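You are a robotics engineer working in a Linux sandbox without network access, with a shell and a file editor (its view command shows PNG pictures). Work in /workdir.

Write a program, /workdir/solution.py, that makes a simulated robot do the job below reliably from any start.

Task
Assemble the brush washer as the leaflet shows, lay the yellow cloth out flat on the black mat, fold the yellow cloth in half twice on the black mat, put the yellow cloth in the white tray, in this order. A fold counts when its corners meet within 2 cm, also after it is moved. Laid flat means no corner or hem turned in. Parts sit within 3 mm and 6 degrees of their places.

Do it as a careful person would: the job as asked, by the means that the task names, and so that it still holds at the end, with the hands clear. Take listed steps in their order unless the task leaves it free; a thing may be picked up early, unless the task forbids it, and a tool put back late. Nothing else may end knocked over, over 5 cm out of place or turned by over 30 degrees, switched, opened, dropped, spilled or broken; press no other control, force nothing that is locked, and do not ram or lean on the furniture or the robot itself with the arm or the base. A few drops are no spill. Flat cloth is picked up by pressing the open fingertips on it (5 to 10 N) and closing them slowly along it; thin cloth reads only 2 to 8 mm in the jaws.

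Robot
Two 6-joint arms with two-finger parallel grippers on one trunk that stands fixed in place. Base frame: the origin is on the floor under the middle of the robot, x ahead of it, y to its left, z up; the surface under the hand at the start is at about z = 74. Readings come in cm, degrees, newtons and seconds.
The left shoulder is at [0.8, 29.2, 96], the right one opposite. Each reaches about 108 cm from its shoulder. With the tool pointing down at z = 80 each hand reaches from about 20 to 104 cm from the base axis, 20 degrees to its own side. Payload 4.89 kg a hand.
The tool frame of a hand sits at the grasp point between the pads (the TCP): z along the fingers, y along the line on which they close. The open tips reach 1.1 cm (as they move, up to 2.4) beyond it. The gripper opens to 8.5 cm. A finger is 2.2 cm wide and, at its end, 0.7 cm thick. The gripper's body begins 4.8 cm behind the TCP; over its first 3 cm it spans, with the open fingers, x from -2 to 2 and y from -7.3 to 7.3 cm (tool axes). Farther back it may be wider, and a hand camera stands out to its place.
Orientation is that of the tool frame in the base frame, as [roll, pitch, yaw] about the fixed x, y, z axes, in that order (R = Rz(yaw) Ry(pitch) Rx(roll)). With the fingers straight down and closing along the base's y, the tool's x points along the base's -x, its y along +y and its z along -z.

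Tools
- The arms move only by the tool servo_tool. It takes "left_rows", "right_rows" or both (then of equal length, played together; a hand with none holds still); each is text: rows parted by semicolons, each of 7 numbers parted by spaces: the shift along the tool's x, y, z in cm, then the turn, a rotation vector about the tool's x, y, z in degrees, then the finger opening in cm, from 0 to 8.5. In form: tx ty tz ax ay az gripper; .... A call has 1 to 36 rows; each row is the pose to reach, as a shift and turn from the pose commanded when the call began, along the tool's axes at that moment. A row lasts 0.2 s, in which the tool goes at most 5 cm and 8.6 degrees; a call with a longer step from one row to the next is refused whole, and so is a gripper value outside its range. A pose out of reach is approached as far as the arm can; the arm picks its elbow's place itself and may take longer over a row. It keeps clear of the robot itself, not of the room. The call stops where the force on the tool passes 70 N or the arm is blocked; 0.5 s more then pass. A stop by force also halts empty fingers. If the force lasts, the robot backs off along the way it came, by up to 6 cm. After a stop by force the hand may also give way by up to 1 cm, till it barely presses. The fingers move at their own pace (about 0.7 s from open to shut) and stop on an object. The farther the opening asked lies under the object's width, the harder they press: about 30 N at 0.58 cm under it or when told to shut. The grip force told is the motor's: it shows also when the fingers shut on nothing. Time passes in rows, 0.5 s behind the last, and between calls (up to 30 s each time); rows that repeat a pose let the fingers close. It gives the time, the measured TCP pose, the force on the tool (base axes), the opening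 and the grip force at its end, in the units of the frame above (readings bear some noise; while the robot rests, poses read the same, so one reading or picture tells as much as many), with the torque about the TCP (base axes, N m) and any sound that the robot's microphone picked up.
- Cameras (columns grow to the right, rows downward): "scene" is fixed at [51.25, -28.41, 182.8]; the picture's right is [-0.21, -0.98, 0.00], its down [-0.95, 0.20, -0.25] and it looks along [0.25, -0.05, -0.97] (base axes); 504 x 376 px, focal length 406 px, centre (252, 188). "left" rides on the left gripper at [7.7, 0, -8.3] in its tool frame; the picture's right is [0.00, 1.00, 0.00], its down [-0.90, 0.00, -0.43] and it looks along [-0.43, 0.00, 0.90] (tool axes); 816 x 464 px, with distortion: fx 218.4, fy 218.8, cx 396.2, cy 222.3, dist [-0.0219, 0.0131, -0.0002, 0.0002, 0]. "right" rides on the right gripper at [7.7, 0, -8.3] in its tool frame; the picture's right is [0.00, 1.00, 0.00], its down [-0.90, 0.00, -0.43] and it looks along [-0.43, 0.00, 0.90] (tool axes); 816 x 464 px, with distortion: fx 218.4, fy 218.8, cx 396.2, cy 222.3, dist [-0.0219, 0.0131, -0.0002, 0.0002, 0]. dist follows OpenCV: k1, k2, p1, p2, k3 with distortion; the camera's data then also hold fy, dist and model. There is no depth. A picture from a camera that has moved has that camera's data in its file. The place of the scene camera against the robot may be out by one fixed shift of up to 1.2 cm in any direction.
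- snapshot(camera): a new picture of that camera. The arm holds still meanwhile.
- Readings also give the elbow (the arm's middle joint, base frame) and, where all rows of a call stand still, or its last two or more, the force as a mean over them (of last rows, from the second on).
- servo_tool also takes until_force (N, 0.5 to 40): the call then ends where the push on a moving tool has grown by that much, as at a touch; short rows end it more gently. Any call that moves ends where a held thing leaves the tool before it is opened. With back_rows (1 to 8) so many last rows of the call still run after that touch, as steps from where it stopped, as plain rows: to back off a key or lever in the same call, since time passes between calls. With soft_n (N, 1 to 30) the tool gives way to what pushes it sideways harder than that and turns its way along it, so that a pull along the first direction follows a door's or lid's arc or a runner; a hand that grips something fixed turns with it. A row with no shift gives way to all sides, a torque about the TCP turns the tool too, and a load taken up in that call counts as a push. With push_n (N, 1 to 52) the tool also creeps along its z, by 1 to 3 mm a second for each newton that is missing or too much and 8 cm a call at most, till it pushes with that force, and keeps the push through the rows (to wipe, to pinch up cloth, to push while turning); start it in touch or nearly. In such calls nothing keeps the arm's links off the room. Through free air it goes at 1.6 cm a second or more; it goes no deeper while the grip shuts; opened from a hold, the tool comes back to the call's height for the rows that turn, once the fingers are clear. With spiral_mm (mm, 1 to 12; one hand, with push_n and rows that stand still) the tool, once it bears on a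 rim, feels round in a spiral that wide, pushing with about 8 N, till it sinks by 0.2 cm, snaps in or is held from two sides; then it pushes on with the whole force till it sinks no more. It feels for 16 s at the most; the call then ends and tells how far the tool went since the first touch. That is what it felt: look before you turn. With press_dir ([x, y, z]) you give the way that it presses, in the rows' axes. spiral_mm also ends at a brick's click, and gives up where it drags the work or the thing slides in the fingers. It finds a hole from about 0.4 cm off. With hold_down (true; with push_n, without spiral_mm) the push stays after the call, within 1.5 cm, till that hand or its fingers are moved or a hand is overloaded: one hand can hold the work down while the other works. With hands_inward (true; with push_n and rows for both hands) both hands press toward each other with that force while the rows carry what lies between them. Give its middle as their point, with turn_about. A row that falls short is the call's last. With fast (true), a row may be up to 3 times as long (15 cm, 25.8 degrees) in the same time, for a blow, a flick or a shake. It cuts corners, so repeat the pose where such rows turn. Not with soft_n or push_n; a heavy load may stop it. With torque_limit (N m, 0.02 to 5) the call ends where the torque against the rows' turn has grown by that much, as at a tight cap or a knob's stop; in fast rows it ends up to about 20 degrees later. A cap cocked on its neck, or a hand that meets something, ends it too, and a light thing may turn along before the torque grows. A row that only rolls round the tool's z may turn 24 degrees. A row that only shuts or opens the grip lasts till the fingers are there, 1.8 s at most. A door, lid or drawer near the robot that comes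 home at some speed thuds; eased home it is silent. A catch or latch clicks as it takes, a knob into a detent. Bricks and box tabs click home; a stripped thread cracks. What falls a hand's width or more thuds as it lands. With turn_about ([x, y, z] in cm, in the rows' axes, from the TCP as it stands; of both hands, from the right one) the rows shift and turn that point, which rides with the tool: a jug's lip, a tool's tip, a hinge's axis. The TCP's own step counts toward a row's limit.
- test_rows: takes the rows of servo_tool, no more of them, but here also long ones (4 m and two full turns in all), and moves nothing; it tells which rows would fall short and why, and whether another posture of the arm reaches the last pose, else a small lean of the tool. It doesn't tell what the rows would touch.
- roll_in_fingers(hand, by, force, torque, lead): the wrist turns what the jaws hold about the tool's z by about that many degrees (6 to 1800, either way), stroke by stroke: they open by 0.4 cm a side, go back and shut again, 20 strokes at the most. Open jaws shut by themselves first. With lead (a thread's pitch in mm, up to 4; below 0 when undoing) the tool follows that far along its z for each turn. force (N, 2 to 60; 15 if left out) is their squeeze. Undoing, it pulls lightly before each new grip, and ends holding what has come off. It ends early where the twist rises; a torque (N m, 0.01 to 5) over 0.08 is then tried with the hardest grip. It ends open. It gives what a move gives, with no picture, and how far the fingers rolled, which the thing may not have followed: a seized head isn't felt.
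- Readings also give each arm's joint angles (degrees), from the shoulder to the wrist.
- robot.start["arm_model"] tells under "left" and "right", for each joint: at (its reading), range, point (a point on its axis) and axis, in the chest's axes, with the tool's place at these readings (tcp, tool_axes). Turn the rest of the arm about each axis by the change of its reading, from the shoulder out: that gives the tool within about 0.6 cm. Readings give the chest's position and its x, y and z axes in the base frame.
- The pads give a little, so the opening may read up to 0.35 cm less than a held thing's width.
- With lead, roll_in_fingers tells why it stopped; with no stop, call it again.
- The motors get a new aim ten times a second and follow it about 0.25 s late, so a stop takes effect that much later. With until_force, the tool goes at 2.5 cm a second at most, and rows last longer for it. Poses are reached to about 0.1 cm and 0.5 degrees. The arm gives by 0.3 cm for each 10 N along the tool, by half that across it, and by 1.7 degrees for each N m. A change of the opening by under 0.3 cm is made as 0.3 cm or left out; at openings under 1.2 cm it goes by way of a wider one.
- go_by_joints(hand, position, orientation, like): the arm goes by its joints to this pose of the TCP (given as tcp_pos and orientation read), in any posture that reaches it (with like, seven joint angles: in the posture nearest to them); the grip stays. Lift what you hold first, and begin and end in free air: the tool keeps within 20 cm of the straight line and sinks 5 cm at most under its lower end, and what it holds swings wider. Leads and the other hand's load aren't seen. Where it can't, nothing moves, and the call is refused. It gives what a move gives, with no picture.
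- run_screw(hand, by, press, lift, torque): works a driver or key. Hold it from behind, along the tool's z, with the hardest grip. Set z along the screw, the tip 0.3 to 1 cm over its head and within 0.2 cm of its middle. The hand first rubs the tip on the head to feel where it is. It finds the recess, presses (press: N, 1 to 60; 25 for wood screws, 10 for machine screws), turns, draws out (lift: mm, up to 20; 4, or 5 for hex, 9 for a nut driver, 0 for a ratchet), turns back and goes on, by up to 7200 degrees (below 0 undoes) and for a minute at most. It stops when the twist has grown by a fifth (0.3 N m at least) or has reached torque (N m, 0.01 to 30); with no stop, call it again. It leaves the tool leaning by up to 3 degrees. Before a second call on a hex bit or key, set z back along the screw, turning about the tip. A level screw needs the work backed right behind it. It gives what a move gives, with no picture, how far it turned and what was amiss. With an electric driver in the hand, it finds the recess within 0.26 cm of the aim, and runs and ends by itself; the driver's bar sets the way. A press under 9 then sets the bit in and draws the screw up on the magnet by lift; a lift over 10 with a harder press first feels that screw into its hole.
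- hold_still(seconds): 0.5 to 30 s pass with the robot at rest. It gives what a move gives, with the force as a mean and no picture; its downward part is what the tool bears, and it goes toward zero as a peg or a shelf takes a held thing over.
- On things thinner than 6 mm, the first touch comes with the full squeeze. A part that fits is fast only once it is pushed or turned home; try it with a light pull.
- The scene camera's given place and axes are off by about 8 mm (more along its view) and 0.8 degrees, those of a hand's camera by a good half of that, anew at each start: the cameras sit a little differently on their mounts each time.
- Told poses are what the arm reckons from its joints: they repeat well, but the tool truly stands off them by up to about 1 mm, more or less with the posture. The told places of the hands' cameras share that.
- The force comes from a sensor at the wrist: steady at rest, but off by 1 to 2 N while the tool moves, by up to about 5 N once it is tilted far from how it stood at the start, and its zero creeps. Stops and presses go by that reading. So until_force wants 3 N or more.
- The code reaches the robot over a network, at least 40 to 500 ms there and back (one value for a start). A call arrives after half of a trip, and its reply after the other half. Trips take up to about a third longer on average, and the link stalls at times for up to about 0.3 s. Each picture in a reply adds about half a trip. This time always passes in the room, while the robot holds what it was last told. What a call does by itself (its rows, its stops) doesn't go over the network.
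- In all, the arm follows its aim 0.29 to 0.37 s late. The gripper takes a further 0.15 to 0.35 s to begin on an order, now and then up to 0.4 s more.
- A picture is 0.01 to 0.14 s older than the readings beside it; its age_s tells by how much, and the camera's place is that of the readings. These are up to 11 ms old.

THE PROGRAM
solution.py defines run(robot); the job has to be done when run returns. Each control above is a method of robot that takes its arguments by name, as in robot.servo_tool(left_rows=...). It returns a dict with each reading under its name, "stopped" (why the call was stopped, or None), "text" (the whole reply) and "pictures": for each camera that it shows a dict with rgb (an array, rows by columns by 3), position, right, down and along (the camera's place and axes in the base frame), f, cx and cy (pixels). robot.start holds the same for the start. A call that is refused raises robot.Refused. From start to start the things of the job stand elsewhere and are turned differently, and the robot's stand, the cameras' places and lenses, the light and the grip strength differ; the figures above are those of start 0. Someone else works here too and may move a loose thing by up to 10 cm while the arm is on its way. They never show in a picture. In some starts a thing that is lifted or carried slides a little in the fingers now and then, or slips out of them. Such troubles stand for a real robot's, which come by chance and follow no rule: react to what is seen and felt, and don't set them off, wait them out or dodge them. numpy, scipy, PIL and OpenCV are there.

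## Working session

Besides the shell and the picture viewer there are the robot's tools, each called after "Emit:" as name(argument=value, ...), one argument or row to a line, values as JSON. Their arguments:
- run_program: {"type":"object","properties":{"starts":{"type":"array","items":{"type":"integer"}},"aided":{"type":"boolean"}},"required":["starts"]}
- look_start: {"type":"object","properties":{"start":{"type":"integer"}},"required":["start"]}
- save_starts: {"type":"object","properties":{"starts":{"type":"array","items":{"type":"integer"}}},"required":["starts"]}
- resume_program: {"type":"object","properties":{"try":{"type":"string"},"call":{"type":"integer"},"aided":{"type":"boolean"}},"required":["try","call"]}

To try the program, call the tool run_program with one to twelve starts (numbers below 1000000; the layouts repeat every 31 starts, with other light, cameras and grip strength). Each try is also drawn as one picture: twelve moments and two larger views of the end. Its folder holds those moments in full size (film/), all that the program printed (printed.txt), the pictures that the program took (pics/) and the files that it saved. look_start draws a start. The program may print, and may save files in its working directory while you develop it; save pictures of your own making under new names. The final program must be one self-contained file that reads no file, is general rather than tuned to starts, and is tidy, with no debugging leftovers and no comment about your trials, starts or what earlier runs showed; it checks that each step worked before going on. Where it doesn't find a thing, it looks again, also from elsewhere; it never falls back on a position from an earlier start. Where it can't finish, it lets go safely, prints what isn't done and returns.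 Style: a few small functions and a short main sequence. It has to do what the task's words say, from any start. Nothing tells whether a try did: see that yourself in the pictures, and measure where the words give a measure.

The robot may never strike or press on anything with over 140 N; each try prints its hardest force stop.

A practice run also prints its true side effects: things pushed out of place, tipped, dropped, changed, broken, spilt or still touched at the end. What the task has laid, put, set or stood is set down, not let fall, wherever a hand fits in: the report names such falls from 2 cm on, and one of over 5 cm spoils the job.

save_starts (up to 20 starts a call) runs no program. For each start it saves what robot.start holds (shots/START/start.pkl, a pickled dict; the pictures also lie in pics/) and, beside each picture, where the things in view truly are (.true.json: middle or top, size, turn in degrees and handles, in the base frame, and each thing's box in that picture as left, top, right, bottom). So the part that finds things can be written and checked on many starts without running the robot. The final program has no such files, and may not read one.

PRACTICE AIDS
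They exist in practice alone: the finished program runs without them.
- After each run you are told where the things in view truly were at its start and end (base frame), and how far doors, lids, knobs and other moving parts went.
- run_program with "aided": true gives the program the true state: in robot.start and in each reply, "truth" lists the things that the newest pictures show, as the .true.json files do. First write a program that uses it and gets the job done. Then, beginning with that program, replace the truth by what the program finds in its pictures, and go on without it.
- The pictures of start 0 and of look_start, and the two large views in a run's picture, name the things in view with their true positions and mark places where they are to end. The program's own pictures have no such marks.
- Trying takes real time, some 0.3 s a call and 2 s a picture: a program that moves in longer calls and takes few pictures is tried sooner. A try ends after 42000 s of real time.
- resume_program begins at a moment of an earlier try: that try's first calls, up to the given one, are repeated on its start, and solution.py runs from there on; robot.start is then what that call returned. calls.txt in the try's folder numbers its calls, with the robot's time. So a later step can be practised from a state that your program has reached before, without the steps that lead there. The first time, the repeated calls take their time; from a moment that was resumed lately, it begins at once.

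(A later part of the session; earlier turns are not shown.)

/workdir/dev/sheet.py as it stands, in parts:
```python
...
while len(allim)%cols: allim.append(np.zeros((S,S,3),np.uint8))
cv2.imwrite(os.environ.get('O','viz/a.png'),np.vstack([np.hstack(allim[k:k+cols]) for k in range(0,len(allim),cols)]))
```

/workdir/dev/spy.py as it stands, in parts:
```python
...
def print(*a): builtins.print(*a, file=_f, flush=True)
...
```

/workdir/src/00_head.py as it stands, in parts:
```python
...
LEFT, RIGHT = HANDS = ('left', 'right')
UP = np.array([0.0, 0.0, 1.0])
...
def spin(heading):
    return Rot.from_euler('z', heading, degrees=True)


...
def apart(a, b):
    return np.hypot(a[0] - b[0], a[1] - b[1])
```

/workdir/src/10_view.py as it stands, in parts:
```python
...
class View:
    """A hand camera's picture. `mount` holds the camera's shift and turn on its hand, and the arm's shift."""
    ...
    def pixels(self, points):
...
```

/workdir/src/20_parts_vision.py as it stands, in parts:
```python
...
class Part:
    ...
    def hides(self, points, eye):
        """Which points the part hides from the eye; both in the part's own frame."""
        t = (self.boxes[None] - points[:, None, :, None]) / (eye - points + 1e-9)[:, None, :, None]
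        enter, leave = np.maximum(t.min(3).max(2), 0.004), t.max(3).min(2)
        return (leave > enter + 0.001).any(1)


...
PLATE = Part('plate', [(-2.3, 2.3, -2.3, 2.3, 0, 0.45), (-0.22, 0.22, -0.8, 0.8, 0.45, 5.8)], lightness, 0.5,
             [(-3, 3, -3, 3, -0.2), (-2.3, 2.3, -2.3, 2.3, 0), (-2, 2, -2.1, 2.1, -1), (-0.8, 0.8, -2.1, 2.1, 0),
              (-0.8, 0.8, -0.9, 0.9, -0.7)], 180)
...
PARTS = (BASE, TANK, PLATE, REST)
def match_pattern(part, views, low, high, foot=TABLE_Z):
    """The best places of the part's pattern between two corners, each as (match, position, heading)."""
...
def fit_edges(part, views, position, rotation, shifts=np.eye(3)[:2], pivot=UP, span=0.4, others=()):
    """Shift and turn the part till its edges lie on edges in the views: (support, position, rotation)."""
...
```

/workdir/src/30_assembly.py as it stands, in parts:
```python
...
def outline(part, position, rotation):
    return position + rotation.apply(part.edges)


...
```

Emit:
run_program(
  starts=[2,3,4,6,10,13,14,20,21,24,25,30],
  aided=true,
)

```text
start 2: the program ran to its end; ended at 136 s after 53 calls; force stops 0; side effects: none; picture: runs/010_start2/film.png
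truly, at the start (base frame, cm): brush washer base middle [77.4, -1.0, 75.1], turned 80.0 degrees; rinsing tank middle [97.3, 5.1, 76.2], turned -111.0 degrees; scrubbing plate middle [90.2, -3.6, 76.9], turned -139.0 degrees; notched brush rest middle [63.1, 2.0, 76.0], turned 159.0 degrees; yellow cloth middle [76.8, -36.0, 76.1], its own corners [[78.8, -34.5, 74.3], [85.7, -38.9, 74.3], [68.5, -42.4, 74.3], [68.2, -25.2, 74.4]], 28% lying open; black mat top [78.8, -32.7, 74.2], turned -90.0 degrees; white tray top [81.1, -69.1, 74.4], turned -96.0 degrees
truly, at the end (base frame, cm): brush washer base middle [74.1, 4.4, 75.1], turned 90.0 degrees; rinsing tank middle [74.1, 2.4, 77.2], turned -90.0 degrees; scrubbing plate middle [90.2, -3.6, 76.9], turned -139.0 degrees; notched brush rest middle [63.1, 2.0, 76.0], turned 159.0 degrees; yellow cloth middle [76.8, -36.0, 76.1], its own corners [[78.8, -34.5, 74.3], [85.7, -38.9, 74.3], [68.5, -42.4, 74.3], [68.2, -25.2, 74.4]], 28% lying open; black mat top [78.8, -32.7, 74.2], turned -90.0 degrees; white tray top [81.1, -69.1, 74.4], turned -96.0 degrees; brush washer leaflet middle [113.3, -17.4, 87.3], turned -87.0 degrees; white tray middle [81.1, -69.1, 75.0], turned -96.0 degrees
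truly, parts that move: top black chest of drawers black drawer slides from 0 (shut) to 343 (open) mm: 0 at the start, 0 to 0 on the way, 0 at the end

start 3: the program ran to its end; ended at 127 s after 56 calls; force stops 0; side effects: washer grid is still touched; picture: runs/010_start3/film.png
truly, at the start (base frame, cm): brush washer base middle [79.3, -4.2, 75.1], turned 172.0 degrees; rinsing tank middle [77.7, 6.8, 76.2], turned 46.0 degrees; scrubbing plate middle [96.3, -2.1, 76.9], turned -111.0 degrees; notched brush rest middle [63.7, -6.1, 76.0], turned 18.0 degrees; yellow cloth middle [75.8, -39.8, 75.8], its own corners [[77.2, -36.4, 74.3], [82.3, -41.8, 74.3], [69.0, -48.9, 74.3], [64.2, -30.6, 74.3]], 29% lying open; black mat top [78.8, -32.7, 74.2], turned -90.0 degrees; white tray top [77.0, -70.5, 74.4], turned -90.0 degrees
truly, at the end (base frame, cm): brush washer base middle [64.8, 4.1, 75.1], turned -180.0 degrees; rinsing tank middle [66.9, 4.1, 77.2], turned 90.0 degrees; scrubbing plate middle [96.7, -2.3, 77.5], turned -102.0 degrees; notched brush rest middle [63.7, -6.1, 76.0], turned 18.0 degrees; yellow cloth middle [75.8, -39.8, 75.8], its own corners [[77.2, -36.4, 74.3], [82.3, -41.8, 74.3], [69.0, -48.9, 74.3], [64.2, -30.6, 74.3]], 29% lying open; black mat top [78.8, -32.7, 74.2], turned -90.0 degrees; white tray top [77.0, -70.5, 74.4], turned -90.0 degrees; brush washer leaflet middle [113.8, -8.1, 87.3], turned -86.0 degrees; white tray middle [77.0, -70.5, 75.0], turned -90.0 degrees

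start 4: the program ran to its end; ended at 141 s after 56 calls; force stops 0; side effects: none; picture: runs/010_start4/film.png
truly, at the start (base frame, cm): brush washer base middle [95.9, -5.4, 75.1], turned 36.0 degrees; rinsing tank middle [74.0, -1.4, 76.2], turned 67.0 degrees; scrubbing plate middle [89.9, 7.4, 76.9], turned -108.0 degrees; notched brush rest middle [61.6, 4.5, 76.0], turned 134.0 degrees; yellow cloth middle [77.4, -35.5, 75.9], its own corners [[77.7, -32.4, 74.3], [82.9, -37.8, 74.3], [68.5, -41.6, 74.3], [68.2, -24.4, 74.4]], 31% lying open; black mat top [78.8, -32.7, 74.2], turned -90.0 degrees; white tray top [81.1, -68.4, 74.4], turned -83.0 degrees; sepia wash bottle cap middle [76.2, 82.3, 82.2], turned -89.0 degrees; grey paint bottle cap middle [74.1, 85.5, 84.5], turned -84.0 degrees; sepia wash bottle middle [76.2, 82.3, 79.4], turned -89.0 degrees; thin dark resin sliver middle [65.3, 86.7, 76.1], turned -60.0 degrees; grey paint bottle middle [74.1, 85.5, 80.5], turned -84.0 degrees; green paintbrush middle [58.5, 89.8, 76.3], turned -62.0 degrees; black paint bottle cap middle [71.5, 91.9, 82.3], turned 94.0 degrees; black paint bottle middle [71.5, 91.9, 79.4], turned 94.0 degrees; yellow flat paintbrush middle [76.7, 87.1, 76.5], turned 156.0 degrees
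truly, at the end (base frame, cm): brush washer base middle [76.9, 8.4, 75.1], turned 0.0 degrees; rinsing tank middle [75.0, 8.4, 77.2], turned 90.0 degrees; scrubbing plate middle [89.7, 7.0, 76.9], turned -114.0 degrees; notched brush rest middle [61.6, 4.5, 76.0], turned 134.0 degrees; yellow cloth middle [77.4, -35.5, 75.9], its own corners [[77.7, -32.4, 74.3], [82.9, -37.8, 74.3], [68.5, -41.6, 74.3], [68.2, -24.4, 74.4]], 31% lying open; black mat top [78.8, -32.7, 74.2], turned -90.0 degrees; white tray top [81.1, -68.4, 74.4], turned -83.0 degrees; brush washer leaflet middle [114.6, -11.4, 87.3], turned -88.0 degrees; white tray middle [81.1, -68.4, 75.0], turned -83.0 degrees
truly, parts that move: top black chest of drawers black drawer slides from 0 (shut) to 343 (open) mm: 0 at the start, 0 to 0 on the way, 0 at the end

start 6: the program ran to its end; ended at 173 s after 72 calls; force stops 0; side effects: none; picture: runs/010_start6/film.png
truly, at the start (base frame, cm): brush washer base middle [78.7, 4.7, 75.1], turned 57.0 degrees; rinsing tank middle [72.9, -10.4, 76.3], turned -130.0 degrees; scrubbing plate middle [65.7, 0.1, 76.9], turned -42.0 degrees; notched brush rest middle [94.6, -1.1, 76.0], turned 25.0 degrees; yellow cloth middle [75.8, -28.9, 76.0], its own corners [[78.2, -25.5, 74.3], [81.0, -32.3, 74.3], [66.4, -36.9, 74.3], [67.7, -15.9, 74.5]], 36% lying open; black mat top [78.8, -32.7, 74.2], turned -90.0 degrees; white tray top [78.5, -69.9, 74.4], turned -84.0 degrees; white tray middle [78.5, -69.9, 75.0], turned -84.0 degrees
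truly, at the end (base frame, cm): brush washer base middle [79.0, 4.6, 75.1], turned 57.0 degrees; rinsing tank middle [78.0, 2.9, 77.2], turned -123.0 degrees; scrubbing plate middle [78.0, 2.8, 78.3], turned -124.0 degrees; notched brush rest middle [80.8, 7.4, 77.2], turned 57.0 degrees; yellow cloth middle [75.8, -28.9, 76.0], its own corners [[78.2, -25.5, 74.3], [81.0, -32.3, 74.3], [66.4, -36.9, 74.3], [67.7, -15.9, 74.5]], 36% lying open; black mat top [78.8, -32.7, 74.2], turned -90.0 degrees; white tray top [78.5, -69.9, 74.4], turned -84.0 degrees; brush washer leaflet middle [111.5, -10.1, 87.3], turned -92.0 degrees; white tray middle [78.5, -69.9, 75.0], turned -84.0 degrees

start 10: the program ran to its end; ended at 68 s after 25 calls; force stops 0; side effects: washer base is still touched; picture: runs/010_start10/film.png
truly, at the start (base frame, cm): brush washer base middle [65.8, -6.0, 75.1], turned 90.0 degrees; rinsing tank middle [83.0, -2.3, 76.2], turned -106.0 degrees; scrubbing plate middle [95.2, 4.9, 76.9], turned -68.0 degrees; notched brush rest middle [75.8, 8.2, 76.0], turned 83.0 degrees; yellow cloth middle [77.4, -27.8, 76.1], its own corners [[77.7, -25.7, 74.3], [85.7, -29.8, 74.3], [71.3, -37.2, 74.3], [67.0, -18.4, 74.3]], 31% lying open; black mat top [78.8, -32.7, 74.2], turned -90.0 degrees; white tray top [82.2, -67.7, 74.4], turned -87.0 degrees; white tray middle [82.2, -67.7, 75.0], turned -87.0 degrees
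truly, at the end (base frame, cm): brush washer base middle [69.2, -0.8, 75.1], turned 89.0 degrees; rinsing tank middle [83.0, -2.3, 76.2], turned -106.0 degrees; scrubbing plate middle [95.2, 4.9, 76.9], turned -68.0 degrees; notched brush rest middle [75.8, 8.2, 76.0], turned 83.0 degrees; yellow cloth middle [77.4, -27.8, 76.1], its own corners [[77.7, -25.7, 74.3], [85.7, -29.8, 74.3], [71.3, -37.2, 74.3], [67.0, -18.4, 74.3]], 31% lying open; black mat top [78.8, -32.7, 74.2], turned -90.0 degrees; white tray top [82.2, -67.7, 74.4], turned -87.0 degrees

start 13: the program ran to its end; ended at 73 s after 32 calls; force stops 0; side effects: none; picture: runs/010_start13/film.png
truly, at the start (base frame, cm): brush washer base middle [71.6, 2.9, 75.1], turned 167.0 degrees; rinsing tank middle [95.8, 2.1, 76.2], turned -77.0 degrees; scrubbing plate middle [79.7, -6.2, 76.9], turned -69.0 degrees; notched brush rest middle [83.2, 1.7, 76.0], turned -48.0 degrees; yellow cloth middle [77.7, -30.5, 75.8], its own corners [[77.1, -28.9, 74.3], [84.1, -30.0, 74.3], [72.6, -41.5, 74.3], [65.3, -22.8, 74.3]], 33% lying open; black mat top [78.8, -32.7, 74.2], turned -90.0 degrees; white tray top [73.1, -67.8, 74.4], turned -82.0 degrees; white tray middle [73.1, -67.8, 75.0], turned -82.0 degrees
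truly, at the end (base frame, cm): brush washer base middle [70.7, 4.2, 75.1], turned -180.0 degrees; rinsing tank middle [95.8, 2.1, 76.2], turned -77.0 degrees; scrubbing plate middle [79.7, -6.2, 76.9], turned -69.0 degrees; notched brush rest middle [83.2, 1.7, 76.0], turned -48.0 degrees; yellow cloth middle [77.7, -30.5, 75.8], its own corners [[77.1, -28.9, 74.3], [84.1, -30.0, 74.3], [72.6, -41.5, 74.3], [65.3, -22.8, 74.3]], 33% lying open; black mat top [78.8, -32.7, 74.2], turned -90.0 degrees; white tray top [73.1, -67.8, 74.4], turned -82.0 degrees; white tray middle [73.1, -67.8, 75.0], turned -82.0 degrees

start 14: the program ran to its end; ended at 76 s after 29 calls; force stops 0; side effects: washer base is still touched; picture: runs/010_start14/film.png
truly, at the start (base frame, cm): brush washer base middle [65.7, -6.8, 75.1], turned 150.0 degrees; rinsing tank middle [89.3, -8.2, 76.2], turned -153.0 degrees; scrubbing plate middle [80.8, -13.7, 76.9], turned 180.0 degrees; notched brush rest middle [91.4, 0.2, 76.0], turned 134.0 degrees; yellow cloth middle [81.9, -36.6, 75.6], its own corners [[83.5, -34.8, 74.3], [87.0, -41.1, 74.3], [71.2, -40.3, 74.3], [75.9, -23.7, 74.4]], 29% lying open; black mat top [78.8, -37.7, 74.2], turned -90.0 degrees; white tray top [72.1, -73.2, 74.4], turned -90.0 degrees
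truly, at the end (base frame, cm): brush washer base middle [71.2, -6.3, 75.1], turned 151.0 degrees; rinsing tank middle [89.3, -8.2, 76.2], turned -153.0 degrees; scrubbing plate middle [80.8, -13.7, 76.9], turned 180.0 degrees; notched brush rest middle [91.4, 0.2, 76.0], turned 134.0 degrees; yellow cloth middle [81.9, -36.6, 75.6], its own corners [[83.5, -34.8, 74.3], [87.0, -41.1, 74.3], [71.2, -40.3, 74.3], [75.9, -23.7, 74.4]], 29% lying open; black mat top [78.8, -37.7, 74.2], turned -90.0 degrees; white tray top [72.1, -73.2, 74.4], turned -90.0 degrees

start 20: the program ran to its end; ended at 139 s after 52 calls; force stops 0; side effects: none; picture: runs/010_start20/film.png
truly, at the start (base frame, cm): brush washer base middle [66.7, -9.2, 75.2], turned -75.0 degrees; rinsing tank middle [65.3, 4.6, 76.2], turned -132.0 degrees; scrubbing plate middle [94.7, -1.1, 76.9], turned 76.0 degrees; notched brush rest middle [85.7, 4.9, 76.0], turned 149.0 degrees; yellow cloth middle [82.8, -37.5, 76.3], its own corners [[82.5, -33.9, 74.3], [89.5, -36.7, 74.3], [77.6, -48.2, 74.3], [70.1, -30.7, 74.5]], 31% lying open; black mat top [78.8, -32.7, 74.2], turned -90.0 degrees; white tray top [80.7, -66.8, 74.4], turned -92.0 degrees
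truly, at the end (base frame, cm): brush washer base middle [78.3, 8.6, 75.1], turned -93.0 degrees; rinsing tank middle [77.1, 10.2, 78.4], turned -90.0 degrees; scrubbing plate middle [94.7, -1.1, 76.9], turned 76.0 degrees; notched brush rest middle [85.7, 4.9, 76.0], turned 149.0 degrees; yellow cloth middle [82.8, -37.5, 76.3], its own corners [[82.5, -33.9, 74.3], [89.5, -36.7, 74.3], [77.6, -48.2, 74.3], [70.1, -30.7, 74.5]], 31% lying open; black mat top [78.8, -32.7, 74.2], turned -90.0 degrees; white tray top [80.7, -66.8, 74.4], turned -92.0 degrees; white tray middle [80.7, -66.8, 75.0], turned -92.0 degrees
truly, parts that move: top black chest of drawers black drawer slides from 0 (shut) to 343 (open) mm: 0 at the start, 0 to 0 on the way, 0 at the end

start 21: the program ran to its end; ended at 77 s after 27 calls; force stops 0; side effects: washer base is still touched; picture: runs/010_start21/film.png
truly, at the start (base frame, cm): brush washer base middle [81.4, -2.9, 75.1], turned -48.0 degrees; rinsing tank middle [76.4, 10.6, 76.2], turned -136.0 degrees; scrubbing plate middle [96.4, 3.6, 76.9], turned 142.0 degrees; notched brush rest middle [67.8, 6.1, 76.0], turned 63.0 degrees; yellow cloth middle [80.6, -29.9, 75.9], its own corners [[80.0, -26.3, 74.3], [86.4, -29.6, 74.3], [75.0, -39.9, 74.3], [67.1, -23.5, 74.3]], 33% lying open; black mat top [78.8, -32.7, 74.2], turned -90.0 degrees; white tray top [79.6, -68.9, 74.4], turned -76.0 degrees; white tray middle [79.6, -68.9, 75.0], turned -76.0 degrees
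truly, at the end (base frame, cm): brush washer base middle [68.0, 4.2, 79.1], turned -90.0 degrees; rinsing tank middle [76.4, 10.6, 76.2], turned -136.0 degrees; scrubbing plate middle [96.4, 3.6, 76.9], turned 142.0 degrees; notched brush rest middle [67.9, 6.1, 76.1], turned 63.0 degrees; yellow cloth middle [80.6, -29.9, 75.9], its own corners [[80.0, -26.3, 74.3], [86.4, -29.6, 74.3], [75.0, -39.9, 74.3], [67.1, -23.5, 74.3]], 33% lying open; black mat top [78.8, -32.7, 74.2], turned -90.0 degrees; white tray top [79.6, -68.9, 74.4], turned -76.0 degrees

start 24: the program ran to its end; ended at 119 s after 53 calls; force stops 0; side effects: none; picture: runs/010_start24/film.png
truly, at the start (base frame, cm): brush washer base middle [62.8, -8.1, 75.1], turned -179.0 degrees; rinsing tank middle [79.1, -2.5, 76.2], turned -82.0 degrees; scrubbing plate middle [69.9, 11.1, 76.9], turned 108.0 degrees; notched brush rest middle [69.4, 0.4, 76.0], turned 97.0 degrees; yellow cloth middle [79.3, -35.6, 76.0], its own corners [[78.9, -32.8, 74.6], [84.4, -36.6, 74.3], [73.1, -44.7, 74.3], [66.3, -28.5, 74.4]], 33% lying open; black mat top [78.8, -32.7, 74.2], turned -90.0 degrees; white tray top [81.8, -70.2, 74.4], turned -83.0 degrees; white tray middle [81.8, -70.2, 75.0], turned -83.0 degrees
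truly, at the end (base frame, cm): brush washer base middle [83.0, 8.2, 75.1], turned -180.0 degrees; rinsing tank middle [85.0, 8.2, 77.2], turned -90.0 degrees; scrubbing plate middle [62.0, 12.5, 76.9], turned 111.0 degrees; notched brush rest middle [69.4, 0.4, 76.0], turned 97.0 degrees; yellow cloth middle [79.3, -35.6, 76.0], its own corners [[78.9, -32.8, 74.6], [84.4, -36.6, 74.3], [73.1, -44.7, 74.3], [66.3, -28.5, 74.4]], 33% lying open; black mat top [78.8, -32.7, 74.2], turned -90.0 degrees; white tray top [81.8, -70.2, 74.4], turned -83.0 degrees; white tray middle [81.8, -70.2, 75.0], turned -83.0 degrees
truly, parts that move: top black chest of drawers black drawer slides from 0 (shut) to 343 (open) mm: 0 at the start, 0 to 0 on the way, 0 at the end

start 25: the program ran to its end; ended at 119 s after 53 calls; force stops 0; side effects: none; picture: runs/010_start25/film.png
truly, at the start (base frame, cm): brush washer base middle [92.8, 1.1, 75.1], turned -14.0 degrees; rinsing tank middle [79.9, -7.9, 76.2], turned -124.0 degrees; scrubbing plate middle [76.5, 3.7, 76.9], turned 176.0 degrees; notched brush rest middle [63.2, 10.2, 76.0], turned -126.0 degrees; yellow cloth middle [80.5, -28.7, 76.0], its own corners [[79.8, -28.2, 74.3], [86.4, -30.3, 74.3], [75.7, -38.8, 74.3], [67.7, -22.2, 74.4]], 31% lying open; black mat top [78.8, -32.7, 74.2], turned -90.0 degrees; white tray top [79.3, -70.5, 74.4], turned -93.0 degrees
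truly, at the end (base frame, cm): brush washer base middle [86.0, 4.4, 75.1], turned 0.0 degrees; rinsing tank middle [84.0, 4.4, 77.2], turned -90.0 degrees; scrubbing plate middle [76.5, 3.7, 76.9], turned 176.0 degrees; notched brush rest middle [63.2, 10.2, 76.0], turned -126.0 degrees; yellow cloth middle [80.5, -28.7, 76.0], its own corners [[79.8, -28.2, 74.3], [86.4, -30.3, 74.3], [75.7, -38.8, 74.3], [67.7, -22.2, 74.4]], 31% lying open; black mat top [78.8, -32.7, 74.2], turned -90.0 degrees; white tray top [79.3, -70.5, 74.4], turned -93.0 degrees; white tray middle [79.3, -70.5, 75.0], turned -93.0 degrees; brush washer leaflet middle [112.6, -8.6, 87.3], turned -89.0 degrees

start 30: the program ran to its end; ended at 89 s after 38 calls; force stops 0; side effects: none; picture: runs/010_start30/film.png
truly, at the start (base frame, cm): brush washer base middle [78.3, -6.8, 75.1], turned -92.0 degrees; rinsing tank middle [98.0, 2.1, 76.2], turned 46.0 degrees; scrubbing plate middle [76.1, 4.2, 76.9], turned -57.0 degrees; notched brush rest middle [90.2, -10.4, 76.0], turned 21.0 degrees; yellow cloth middle [82.6, -39.1, 76.1], its own corners [[84.7, -37.3, 74.3], [88.0, -43.2, 74.3], [73.0, -41.4, 74.3], [73.9, -27.8, 74.4]], 26% lying open; black mat top [78.8, -37.7, 74.2], turned -90.0 degrees; white tray top [77.1, -74.4, 74.4], turned -104.0 degrees
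truly, at the end (base frame, cm): brush washer base middle [64.9, -0.7, 75.1], turned -90.0 degrees; rinsing tank middle [98.0, 2.1, 76.2], turned 46.0 degrees; scrubbing plate middle [76.1, 4.2, 76.9], turned -57.0 degrees; notched brush rest middle [90.2, -10.4, 76.0], turned 21.0 degrees; yellow cloth middle [82.6, -39.1, 76.1], its own corners [[84.7, -37.3, 74.3], [88.0, -43.2, 74.3], [73.0, -41.4, 74.3], [73.9, -27.8, 74.4]], 26% lying open; black mat top [78.8, -37.7, 74.2], turned -90.0 degrees; white tray top [77.1, -74.4, 74.4], turned -104.0 degrees; brush washer leaflet middle [114.8, -13.3, 87.3], turned -90.0 degrees; top black chest of drawers black drawer middle [97.8, 43.5, 69.9], slid to 0.0 (shut 0.0, open 34.3)
truly, parts that move: top black chest of drawers black drawer slides from 0 (shut) to 343 (open) mm: 0 at the start, 0 to 0 on the way, 0 at the end
```

```bash
cd /workdir && cat > dev/lg.sh <<'E'
#!/bin/bash
# lg.sh run starts...
r=$1; shift
for s in "$@"; do echo "== $s"; cat runs/${r}_start$s/log.txt; done | sed -E "s/array//g; s/np.float64//g; s/'//g; s/  +/ /g; s/\[ /[/g; s/ \]/]/g; s/([^0-9])0\./\1./g; s/ t0\b//g"
E
chmod +x dev/lg.sh; dev/lg.sh 010 2 3 4 6 10 13 14 20 21 24 25 30 | grep -vE '^ ?(File|raise|Trace|thing =|self\.|\^|try:|return|rig\.|r = |[a-z]*\.?Failed|CRASH|$)|survey|move FAILED' | cut -c1-190
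```

```text
== 2
#22 t50 __init__ tank[.23 .21 .] -.4 | rest[-.02 -.04 .05] .3 | base[.08 .09 .] .0 | plate[.13 .14 .] .4
#22 t50 plan (base, right, 80, 0, 6.8, ([74., 4., 74.]))
#26 t73 pick (base[-.07 -.04 .] .5, 6.8)
#28 t76 refit_held reckoned base[-.1 -.06 -.02] .7 seen .64 base[-.1 -.44 .1] .7 tilt 8.3
#30 t80 lower goal base[-.09 -.06 .] .0 F[.6, -.2, -1.2]
#36 t94 inspect base[.11 .04 .] .3
#36 t94 plan (tank, left, 159, 24, 5.4, ([74., 2., 75.]))
#40 t105 pick (tank[.08 -.01 .] 1.0, 5.39)
#42 t109 refit_held reckoned tank[.07 -.01 .] .4 seen .74 tank[.48 -.01 -.31] .4 tilt 1.3
#45 t115 lower goal tank[.02 .04 .] .3 F[-2.1, .3, 12.6]
#51 t130 inspect base[.12 .1 .] .0 | tank[.17 .1 .] .3
#51 t130 plan (plate, left, 131, 16, .45, ([74., 3., 75.]))
#53 t135 pick FAILED the plate has moved
 ~^^^^^^^^^
<run_path>.Failed: the plate has moved
FIT tank[-. -. .] 0 plate[-6. -16.1 -1.3] -49 rest[-5.73 11. -1.05] 69
== 3
#22 t43 __init__ tank[.05 -.07 .] .4 | rest[-.02 -.12 .05] -.1 | base[.1 -.17 .] -.1 | plate[.08 -.12 .] .0
#22 t43 plan (base, right, 172, 0, 6.8, ([65., 4., 74.]))
#26 t64 pick (base[.15 -.02 .] -.6, 6.79)
#28 t67 refit_held reckoned base[.1 .03 .01] -.2 seen .73 base[.06 .03 .28] -.2 tilt .6
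#30 t70 lower goal base[.08 -.02 .] .0 F[-.1, -.2, -4.0]
#36 t83 inspect base[.03 -.02 .] .0
#36 t83 plan (tank, left, 46, 0, 5.4, ([67., 4., 75.]))
#40 t94 pick (tank[-.12 -.05 .] -.6, 5.39)
#42 t97 refit_held reckoned tank[-.17 -.08 .02] .0 seen .73 tank[-.17 .41 .75] .0 tilt 3.8
 spiral: [] stopped in row 3 (left hand): it sank and bears again, or is held from two sides; the commanded pose is now the measured one
#46 t106 lower goal tank[-.07 -.02 .] -.0 F[-5.7, 1.9, 14.8]
#52 t116 inspect base[.08 -.02 .] .0 | tank[.01 -.01 .] .3
#52 t116 plan (plate, left, 159, 28, .45, ([67., 4., 75.]))
#56 t127 pick FAILED the plate was not gripped
 ~^^^^^^^^^
<run_path>.Failed: the plate was not gripped
FIT tank[-.1 . .] 0 plate[-29.9 6.4 -.7] 78 t20 rest[-2.23 10.2 -1.05] 18
== 4
#22 t48 __init__ tank[.02 -.04 .] -.6 | rest[-.03 -.01 .05] -.9 | base[.1 -.04 .] -.0 | plate[-.03 .06 .] .1
#22 t48 plan (base, right, -144, 20, 6.8, ([77., 8., 74.]))
#26 t71 pick (base[.05 -.01 .] -.0, 6.8)
#28 t75 refit_held reckoned base[.07 .09 -.07] .3 seen .79 base[.15 .1 -.12] .3 tilt 1.3
#30 t79 lower goal base[.05 .04 .] .0 F[-.4, -.2, -2.7]
#36 t94 inspect base[-.02 .02 .] -.3
#36 t94 plan (tank, right, 66, 0, 5.4, ([75., 8., 75.]))
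#40 t106 pick (tank[-.03 -.16 .] .4, 5.4)
#42 t109 refit_held reckoned tank[.02 -.12 -.05] -.4 seen .98 tank[.02 -.07 -.02] -.4 tilt .6
#45 t115 lower goal tank[-.12 -.17 .] -.3 F[1.0, -1.0, 12.8]
#51 t130 inspect base[.06 -.01 .] .0 | tank[.01 .03 .] .3
#51 t130 plan (plate, left, 162, 4, .45, ([75., 8., 75.]))
#55 t139 pick (plate[.05 -.14 .] .4, .6)
 STOP #56 stopped in row 5 (left hand): the held thing left the tool; the commanded pose is now the measured one
 ~~~~~~~~~~~^^^^^^^^^^^^^^^^^^^^^^^^^^^^^^^^^^^^^^^^^^^^^^^^^^^^^^^^^^^
<run_path>.Failed: stopped in row 5 (left hand): the held thing left the tool; the commanded pose is now the measured one
FIT tank[.1 . .] 0 plate[14.8 -1.4 -1.3] 66 rest[-18.63 -3.9 -1.05] -46
== 6
#22 t47 __init__ tank[-.1 .05 -.1] -.5 t2 | rest[.03 .15 .05] 1.0 | base[-.02 .15 .] -.1 | plate[-.07 .07 .] -.4
#26 t67 inspect base[-.05 .11 .] -.1
#26 t67 plan (tank, right, -130, 0, 5.4, ([78., 3., 75.]))
#30 t78 pick (tank[.13 .15 -.2] .0 t3, 5.45)
#32 t81 refit_held reckoned tank[.19 .19 -.18] -.2 t3 seen .87 tank[-.09 -.23 .79] -.2 t3 tilt .0
 spiral: [] stopped in row 3 (right hand): it sank and bears again, or is held from two sides; the commanded pose is now the measured one
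#36 t92 lower goal tank[-.35 .24 .] -.1 F[-4.3, -1.5, 15.1]
#42 t106 inspect base[-.05 .06 .] -.1 | tank[. .09 .] .5
#42 t106 plan (plate, left, -132, 0, .45, ([78., 3., 75.]))
#46 t114 pick (plate[-.15 .12 .] .6, .61)
#48 t118 refit_held reckoned plate[-.09 .25 .] -.0 seen .77 plate[-.65 .61 .4] -.1 tilt 15.3
#51 t126 lower goal plate[-.05 .29 -.1] .9 F[-3.5, 1.8, 15.9]
#57 t138 inspect base[-.04 .06 .] -.1 | tank[-.01 .14 .] .2 | plate[.02 .07 -.1] -4.5
#57 t138 plan (rest, right, -154, 20, 5.4, ([81., 7., 75.]))
#61 t150 pick (rest[. -.03 -.05] .5, 5.39)
#63 t153 refit_held reckoned rest[-.02 .05 -.01] -.1 seen .93 rest[-.21 -.23 .83] -.1 tilt 3.8
#66 t159 lower goal rest[-.02 .05 -.15] -.1 F[-3.4, -.8, 15.4]
#72 t173 inspect base[.01 .1 .] -.1 | tank[-.08 .1 .] -.4 | plate[-.06 .12 -.1] .9 | rest[-.05 .12 -.15] -.4
FIT tank[.03 -.09 .] 0 plate[-.05 -.14 .1] -1 rest[-. .02 .15] 0
== 10
#22 t49 __init__ tank[-.07 .03 .] .0 | rest[-.1 . .05] .6 | base[-.15 -.02 .] -.5 | plate[-.02 . .] -.6
#22 t49 plan (base, right, 90, 0, 6.8, ([65., 4., 74.]))
#25 t68 pick FAILED the fingers met something at the base
 ~^^^^^^^^^
<run_path>.Failed: the fingers met something at the base
FIT tank[.74 -13.82 -1.] -15 plate[8.15 -25.9 -1.3] 23 rest[5.78 -6.44 -1.05] -6
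== 13
#22 t46 __init__ tank[.04 -.05 .] -.4 | rest[-.01 -.07 .05] -.1 | base[-.03 .03 .] -.6 | plate[-.08 . .] -.8
#22 t46 plan (base, left, 166, 0, 6.8, ([71., 4., 74.]))
#26 t65 pick (base[-.01 .05 .] -.1, 6.8)
#28 t67 refit_held reckoned base[.02 .05 .61] .1 t2 seen .97 base[-.04 .06 .24] .1 t2 tilt 3.2
#30 t70 lower FAILED the base did not go home
 ~~~~~~~~~~^^^^^^^^^^^^^^^^^^^^^^^^^^
 ~^^^^^^^^^
<run_path>.Failed: the base did not go home
FIT tank[-23.1 2.1 -1.] 13 plate[-7. 10.4 -1.3] -69 rest[-15.83 2.5 -1.05] -48
== 14
#22 t45 __init__ tank[.06 -.17 .] .4 | rest[.03 -.15 .05] .3 | base[.03 -.1 .] .5
#26 t64 search plate[.03 -.15 .] -.5
#26 t64 plan (base, right, 150, 0, 6.8, ([71., -1., 74.]))
#29 t76 pick FAILED the fingers met something at the base
 ~^^^^^^^^^
<run_path>.Failed: the fingers met something at the base
FIT tank[-14.75 -7.11 -1.] -34 plate[-9.98 1.82 -1.3] 29 rest[-17.85 -15.48 -1.05] -17
== 20
#22 t46 __init__ tank[.12 .09 .] .1 | rest[.12 -.01 .05] .0 | plate[.17 .02 .] -.0
#26 t66 search base[.12 -.01 -.1] -.0 t1
#26 t66 plan (base, right, -75, 0, 6.8, ([77., 8., 74.]))
#30 t78 pick (base[.02 .12 -.1] .2 t1, 6.8)
#32 t82 refit_held reckoned base[.01 .05 -.13] -.1 t1 seen .83 base[.01 -.02 .1] -.1 t1 tilt 1.3
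#34 t85 lower goal base[.02 .09 .] .0 F[.0, -.5, -2.9]
#40 t99 inspect base[.07 .04 .] .0
#40 t99 plan (tank, left, 48, 0, 5.4, ([77., 10., 75.]))
#44 t111 pick (tank[.14 -.08 .] .6, 5.4)
#46 t114 refit_held reckoned tank[.09 .07 .99] -.1 t1 seen .95 tank[.08 .09 .22] -.1 t1 tilt .6
 spiral: [] None
#50 t135 lower FAILED the tank did not go home
 ~~~~~~~~~~^^^^^^^^^^^^^^^^^^^^^^^^^^
 ~^^^^^^^^^
<run_path>.Failed: the tank did not go home
FIT tank[.46 -1.28 1.2] 3 plate[10.83 16.89 -1.3] -11 rest[-.02 7.58 -1.05] 62
== 21
#22 t50 __init__ tank[.01 .05 .] .0 | rest[-.02 -.02 .05] .1 | base[.03 .05 .] -.1 | plate[-.02 .03 .] .2
#22 t50 plan (base, right, -48, 0, 6.8, ([68., 4., 74.]))
#26 t73 pick (base[-.07 .05 .] -.1, 6.81)
 ~~~~~~~~~~~^^^^^^^^^^^^^^^^^^^^^^^^^^^^^^^^^^^^^^^^^^^^^^^^^^^^^^^^^^^
<run_path>.Failed: a hand fell short of its pose
FIT tank[-4.4 8.4 -5.] 44 plate[2.6 28.4 -5.3] 52 rest[-5.23 -.1 -4.95] -27 t1
== 24
#22 t43 __init__ tank[.06 .03 .] .6 | rest[-.04 .03 .05] .4 | base[-.12 -.02 .] -.5 | plate[.01 .06 .] .6
#22 t43 plan (base, left, 0, 0, 6.8, ([83., 8., 74.]))
#26 t67 pick (base[.01 -.07 .] -.5, 6.8)
#28 t71 refit_held reckoned base[.02 -.03 -.05] -.0 seen .99 base[-.01 -.03 .05] -.0 tilt .0
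#30 t74 lower goal base[.01 .06 .] .0 F[-.1, -.2, -3.6]
#36 t85 inspect base[.06 .06 .] .3
#36 t85 plan (tank, left, 9, 0, 5.4, ([85., 8., 75.]))
#40 t97 pick (tank[.01 -.04 .] .1, 5.4)
#42 t100 refit_held reckoned tank[-.03 -. -.02] .5 seen 1.00 tank[.09 -. -.1] .5 tilt 6.4
#45 t105 lower goal tank[-.14 -.03 .] .3 F[-1.1, -1.9, 12.4]
#51 t117 inspect base[.03 .06 .] .3 | tank[.06 .03 .] .0
#51 t117 plan (plate, left, -161, 0, .45, ([85., 8., 75.]))
#53 t119 pick FAILED the plate has moved
 ~^^^^^^^^^
<run_path>.Failed: the plate has moved
FIT tank[. . .] 0 plate[23. -4.3 -1.3] -69 rest[10.27 7.8 -1.05] -83
== 25
#22 t45 __init__ tank[.03 -.06 .] -1.0 | rest[-.15 .02 .05] -.4 | base[.05 .04 .] -.0 | plate[.05 -.03 .] -1.0
#22 t45 plan (base, left, 166, 16, 6.8, ([86., 4., 74.]))
#26 t64 pick (base[-.05 -.06 .] -.0, 6.79)
#28 t66 refit_held reckoned base[-.02 -.11 -.01] .0 seen .82 base[.06 -.11 -.1] .0 tilt 1.3
#30 t69 lower goal base[-.07 -.13 .] .0 F[.9, -.7, -2.0]
#36 t83 inspect base[.08 -.03 .] .0
#36 t83 plan (tank, left, 55, 0, 5.4, ([84., 4., 75.]))
#40 t95 pick (tank[.05 -.08 .] -.5, 5.39)
#42 t98 refit_held reckoned tank[-.03 -.03 .03] -.1 seen .90 tank[-.02 .13 -.29] -.1 tilt 7.0
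#45 t103 lower goal tank[-.02 -.03 .] .0 F[.2, 1.6, 13.0]
#51 t114 inspect base[.08 -.05 .] .0 | tank[.09 -.07 .] -.3
#51 t114 plan (plate, left, -95, 0, .45, ([84., 4., 75.]))
#53 t118 pick FAILED the plate has moved
 ~^^^^^^^^^
<run_path>.Failed: the plate has moved
FIT tank[. . .] 0 plate[-7.5 -.7 -1.3] -4 rest[-26.13 5.8 -1.05] 54
== 30
#22 t43 __init__ tank[.13 .02 .] -.5 | rest[.06 .02 .05] 1.6 | base[-.04 .05 .] .1 | plate[.01 .07 .] .6
#22 t43 plan (base, right, -92, 0, 6.8, ([65., -1., 74.]))
#26 t64 pick (base[.03 .05 .] .1, 6.8)
#28 t66 refit_held reckoned base[-.03 .11 .04] -.1 seen .74 base[-.03 -. .37] -.1 tilt .6
#30 t69 lower goal base[-.14 .02 .] .0 F[-.2, -1.6, -2.5]
#36 t82 inspect base[.06 .04 .] .0
#36 t82 plan (tank, right, 45, 32, 5.4, ([65., 1., 75.]))
#38 t89 pick FAILED the tank has moved
 ~^^^^^^^^^
<run_path>.Failed: the tank has moved
FIT tank[-.8 33.1 -1.] -44 plate[-2.9 11.2 -1.3] 33 rest[6.37 25.3 -1.05] -69
```

```bash
cd /workdir && cat > dev/pics.py <<'E'
import sys,glob,cv2,numpy as np,os
# pics.py cols file-globs... ; crop rows 60..330, cols 230..560 (env C=x0,x1,y0,y1, K=scale)
x0,x1,y0,y1=map(int,os.environ.get('C','250,550,90,330').split(',')); K=float(os.environ.get('K',1)); ims=[]
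for g in sys.argv[2:]:
    last=g.endswith('$'); fs=sorted(glob.glob(g.rstrip('$')))
    for f in fs[-1:] if last else fs:
        im=cv2.resize(cv2.imread(f)[y0:y1,x0:x1],None,fx=K,fy=K,interpolation=cv2.INTER_CUBIC if K>1 else cv2.INTER_AREA); cv2.putText(im,f.split('start')[1][:-4],(3,12),0,0.4,(0,255,0),1); ims.append(im)
c=int(sys.argv[1])
while len(ims)%c: ims.append(ims[0]*0)
cv2.imwrite('viz/a.png',np.vstack([np.hstack(ims[k:k+c]) for k in range(0,len(ims),c)]))
E
python3 dev/pics.py 4 'runs/010_start'{2,25,30,24,10,14,3,4}'/*pick*.jpg$' 'runs/010_start6/*move*.jpg' 'runs/010_start20/*move*.jpg$'
```

```text
(no output)
```

View /workdir/viz/a.png

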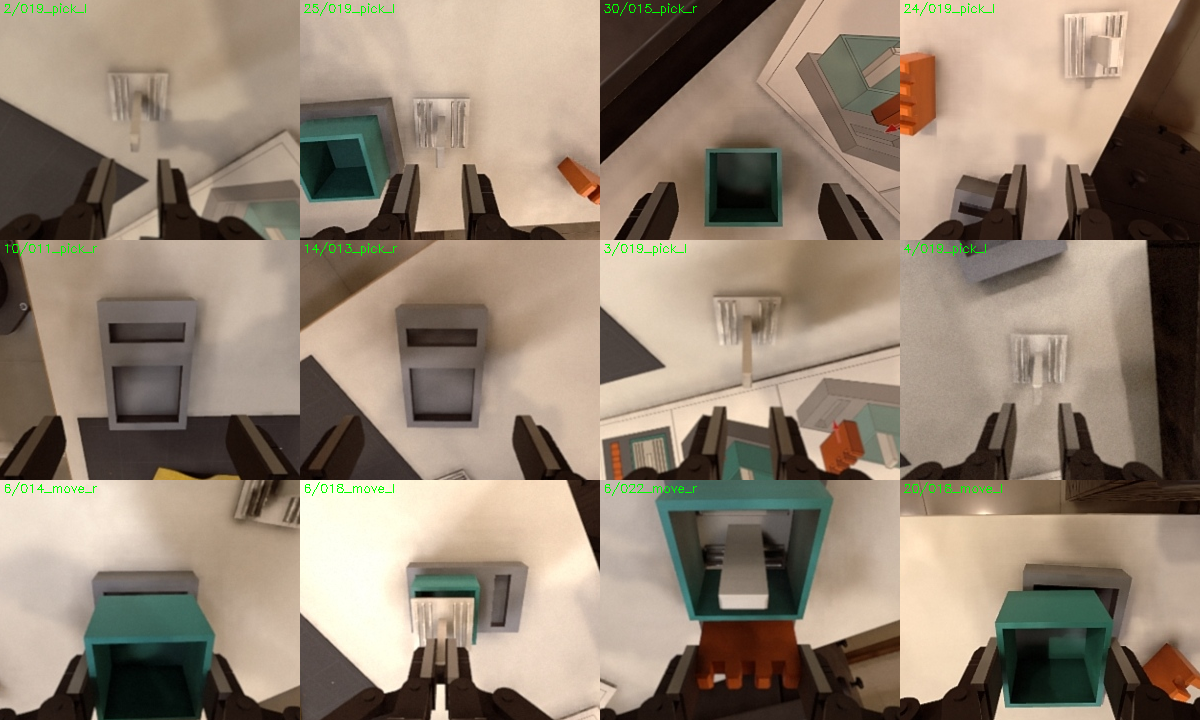

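```bash
cd /workdir && ls runs/010_start3/film | tail -4; cat > dev/ld.py <<'E'
import sys,pickle,glob,time,os,numpy as np
exec(''.join(open(f).read() for f in sorted(glob.glob('/workdir/src/[0-8]*.py'))))
np.set_printoptions(precision=2,suppress=True,linewidth=200)
N={'base':'brush washer base','tank':'rinsing tank','plate':'scrubbing plate','rest':'notched brush rest','tray':'white tray'}
def load(f,mount=None):
    d=pickle.load(open(f[:-3]+'pkl','rb')); d['rgb']=cv2.imread(f[:-3]+'jpg')[:,:,::-1]
    v=View(d,d.get('mount',np.zeros(9)) if mount is None else mount); v.d=d; v.hand=LEFT if f[-5]=='l' else RIGHT; return v
def true(v,part):
    t=v.d['truth'][N[part.name]]; return part,np.array(t['centre'])-[0,0,part.size[2]/2],spin(t['yaw'])
E
cat > /tmp/t1.py <<'E'
exec(open('/workdir/dev/ld.py').read())
for f in sorted(glob.glob('/workdir/runs/010*/*pick*.jpg')):
    v=load(f); part=min(PARTS,key=lambda p:apart(true(v,p)[1],v.d['tip'])); _,p,r=true(v,part)
    m=match_pattern(part,[v],p[:2]-1,p[:2]+1); s,q,R=fit_edges(part,[v],p+[.1,-.1,0],r*spin(1),span=0.4); s2=fit_edges(part,[v],p+[1.5,-1,0],r*spin(15),span=0.4)[0]; s3=fit_edges(part,[v],p+[-3.5,6,0],r*spin(15),span=0.4)[0]
    print(f.split('start')[1][:-4],part.name,'match',[round(float(a[0]),2) for a in m],'sup %.2f'%s,(q-p)[:2],'false %.2f %.2f'%(s2,s3))
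E
python3 /tmp/t1.py
```

```text
08_100s.png
09_111s.png
10_120s.png
11_127s.png
10/011_pick_r base match [0.6] sup 0.98 [-0.03  0.08] false 0.28 0.22
13/011_pick_l base match [0.67] sup 0.98 [-0.02  0.03] false 0.43 0.27
14/013_pick_r base match [0.58] sup 0.91 [ 0.1 -0.1] false 0.39 0.28
2/011_pick_r base match [0.5] sup 0.92 [ 0.12 -0.03] false 0.42 0.24
2/015_pick_l tank match [0.8] sup 0.95 [0.2  0.07] false 0.49 0.36
2/019_pick_l plate match [0.49] sup 0.65 [0.08 0.17] false 0.34 0.32
20/013_pick_r base match [0.5] sup 0.95 [0.12 0.1 ] false 0.38 0.15
20/017_pick_l tank match [0.85] sup 0.98 [0.13 0.02] false 0.41 0.28
21/011_pick_r base match [0.57] sup 0.95 [-0.05  0.05] false 0.44 0.32
24/011_pick_l base match [0.4] sup 0.98 [0.02 0.03] false 0.37 0.42
24/015_pick_l tank match [0.63, 0.37] sup 0.94 [0.   0.05] false 0.31 0.36
24/019_pick_l plate match [0.4] sup 0.90 [-0.02  0.05] false 0.34 0.37
25/011_pick_l base match [0.79] sup 0.88 [-0.05  0.05] false 0.39 0.27
25/015_pick_l tank match [0.88] sup 0.88 [ 0.05 -0.08] false 0.22 0.31
25/019_pick_l plate match [0.57] sup 0.58 [ 0.5 -0.1] false 0.47 0.36
3/011_pick_r base match [0.63] sup 0.96 [ 0.13 -0.12] false 0.41 0.26
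3/015_pick_l tank match [0.78] sup 0.96 [-0.03 -0.15] false 0.27 0.28
3/019_pick_l plate match [0.42] sup 0.75 [-0.03 -0.02] false 0.34 0.24
30/011_pick_r base match [0.6] sup 0.99 [-0.08  0.05] false 0.28 0.32
30/015_pick_r tank match [] sup 0.98 [ 0.05 -0.08] false 0.57 0.32
4/011_pick_r base match [0.74] sup 0.90 [ 0.03 -0.02] false 0.40 0.28
4/015_pick_r tank match [0.82] sup 0.89 [ 0.05 -0.18] false 0.33 0.29
4/019_pick_l plate match [0.49] sup 0.69 [-0.07 -0.58] false 0.33 0.30
6/013_pick_r tank match [0.89] sup 0.92 [0.  0.2] false 0.39 0.35
6/017_pick_l plate match [0.62] sup 0.69 [ 0.32 -0.22] false 0.47 0.17
6/021_pick_r rest match [0.53] sup 0.92 [0.02 0.18] false 0.43 0.21
```

```bash
cd /workdir && python3 - <<'E'
import cv2,glob
fs=sorted(glob.glob('runs/010_start3/film/*')); print(fs[-3:]); im=cv2.imread('runs/010_start3/film.png'); print(im.shape); h=im.shape[0]; cv2.imwrite('viz/a.png',im[int(h*0.55):])
E
```

```text
['runs/010_start3/film/09_111s.png', 'runs/010_start3/film/10_120s.png', 'runs/010_start3/film/11_127s.png']
(1000, 1280, 3)
```

View /workdir/viz/a.png

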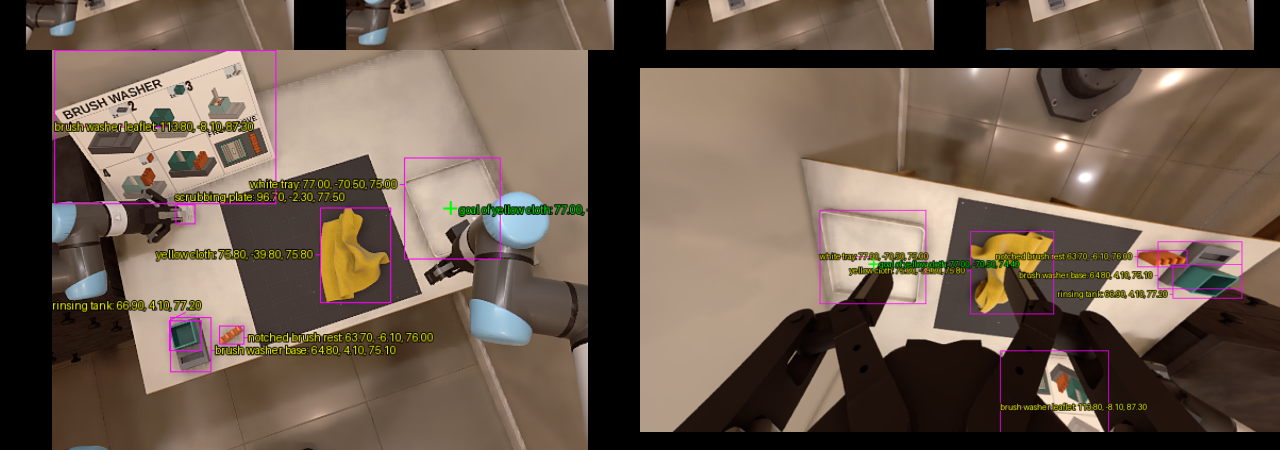

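```bash
cd /workdir && cat > /tmp/t2.py <<'E'
exec(open('/workdir/dev/ld.py').read())
ims=[]
for f in ['6/018_move_l','24/019_pick_l','25/019_pick_l','3/019_pick_l']:
    v=load('/workdir/runs/010_start'+f+'.jpg'); _,p,r=true(v,PLATE); c=v.pixels(p+UP).astype(int); K=4; H=45
    im=cv2.resize(v.rgb[c[1]-H:c[1]+H,c[0]-H+5:c[0]+H-5],None,fx=K,fy=K,interpolation=cv2.INTER_CUBIC); im=np.clip((im-im.mean())*1.6+150,0,255).astype(np.uint8)[:,:,::-1].copy(); im2=im.copy()
    e=outline(PLATE,p,r); e=e[~PLATE.hides(PLATE.edges,r.inv().apply(v.eye-p))]
    for q in (v.pixels(e)-c+[H-5,H]+0.5)*K: cv2.circle(im2,tuple(q.astype(int).tolist()),1,(0,0,255),-1)
    ims.append(np.vstack([im,im2]))
cv2.imwrite('/workdir/viz/a.png',np.hstack(ims))
E
python3 /tmp/t2.py
```

```text
(no output)
```

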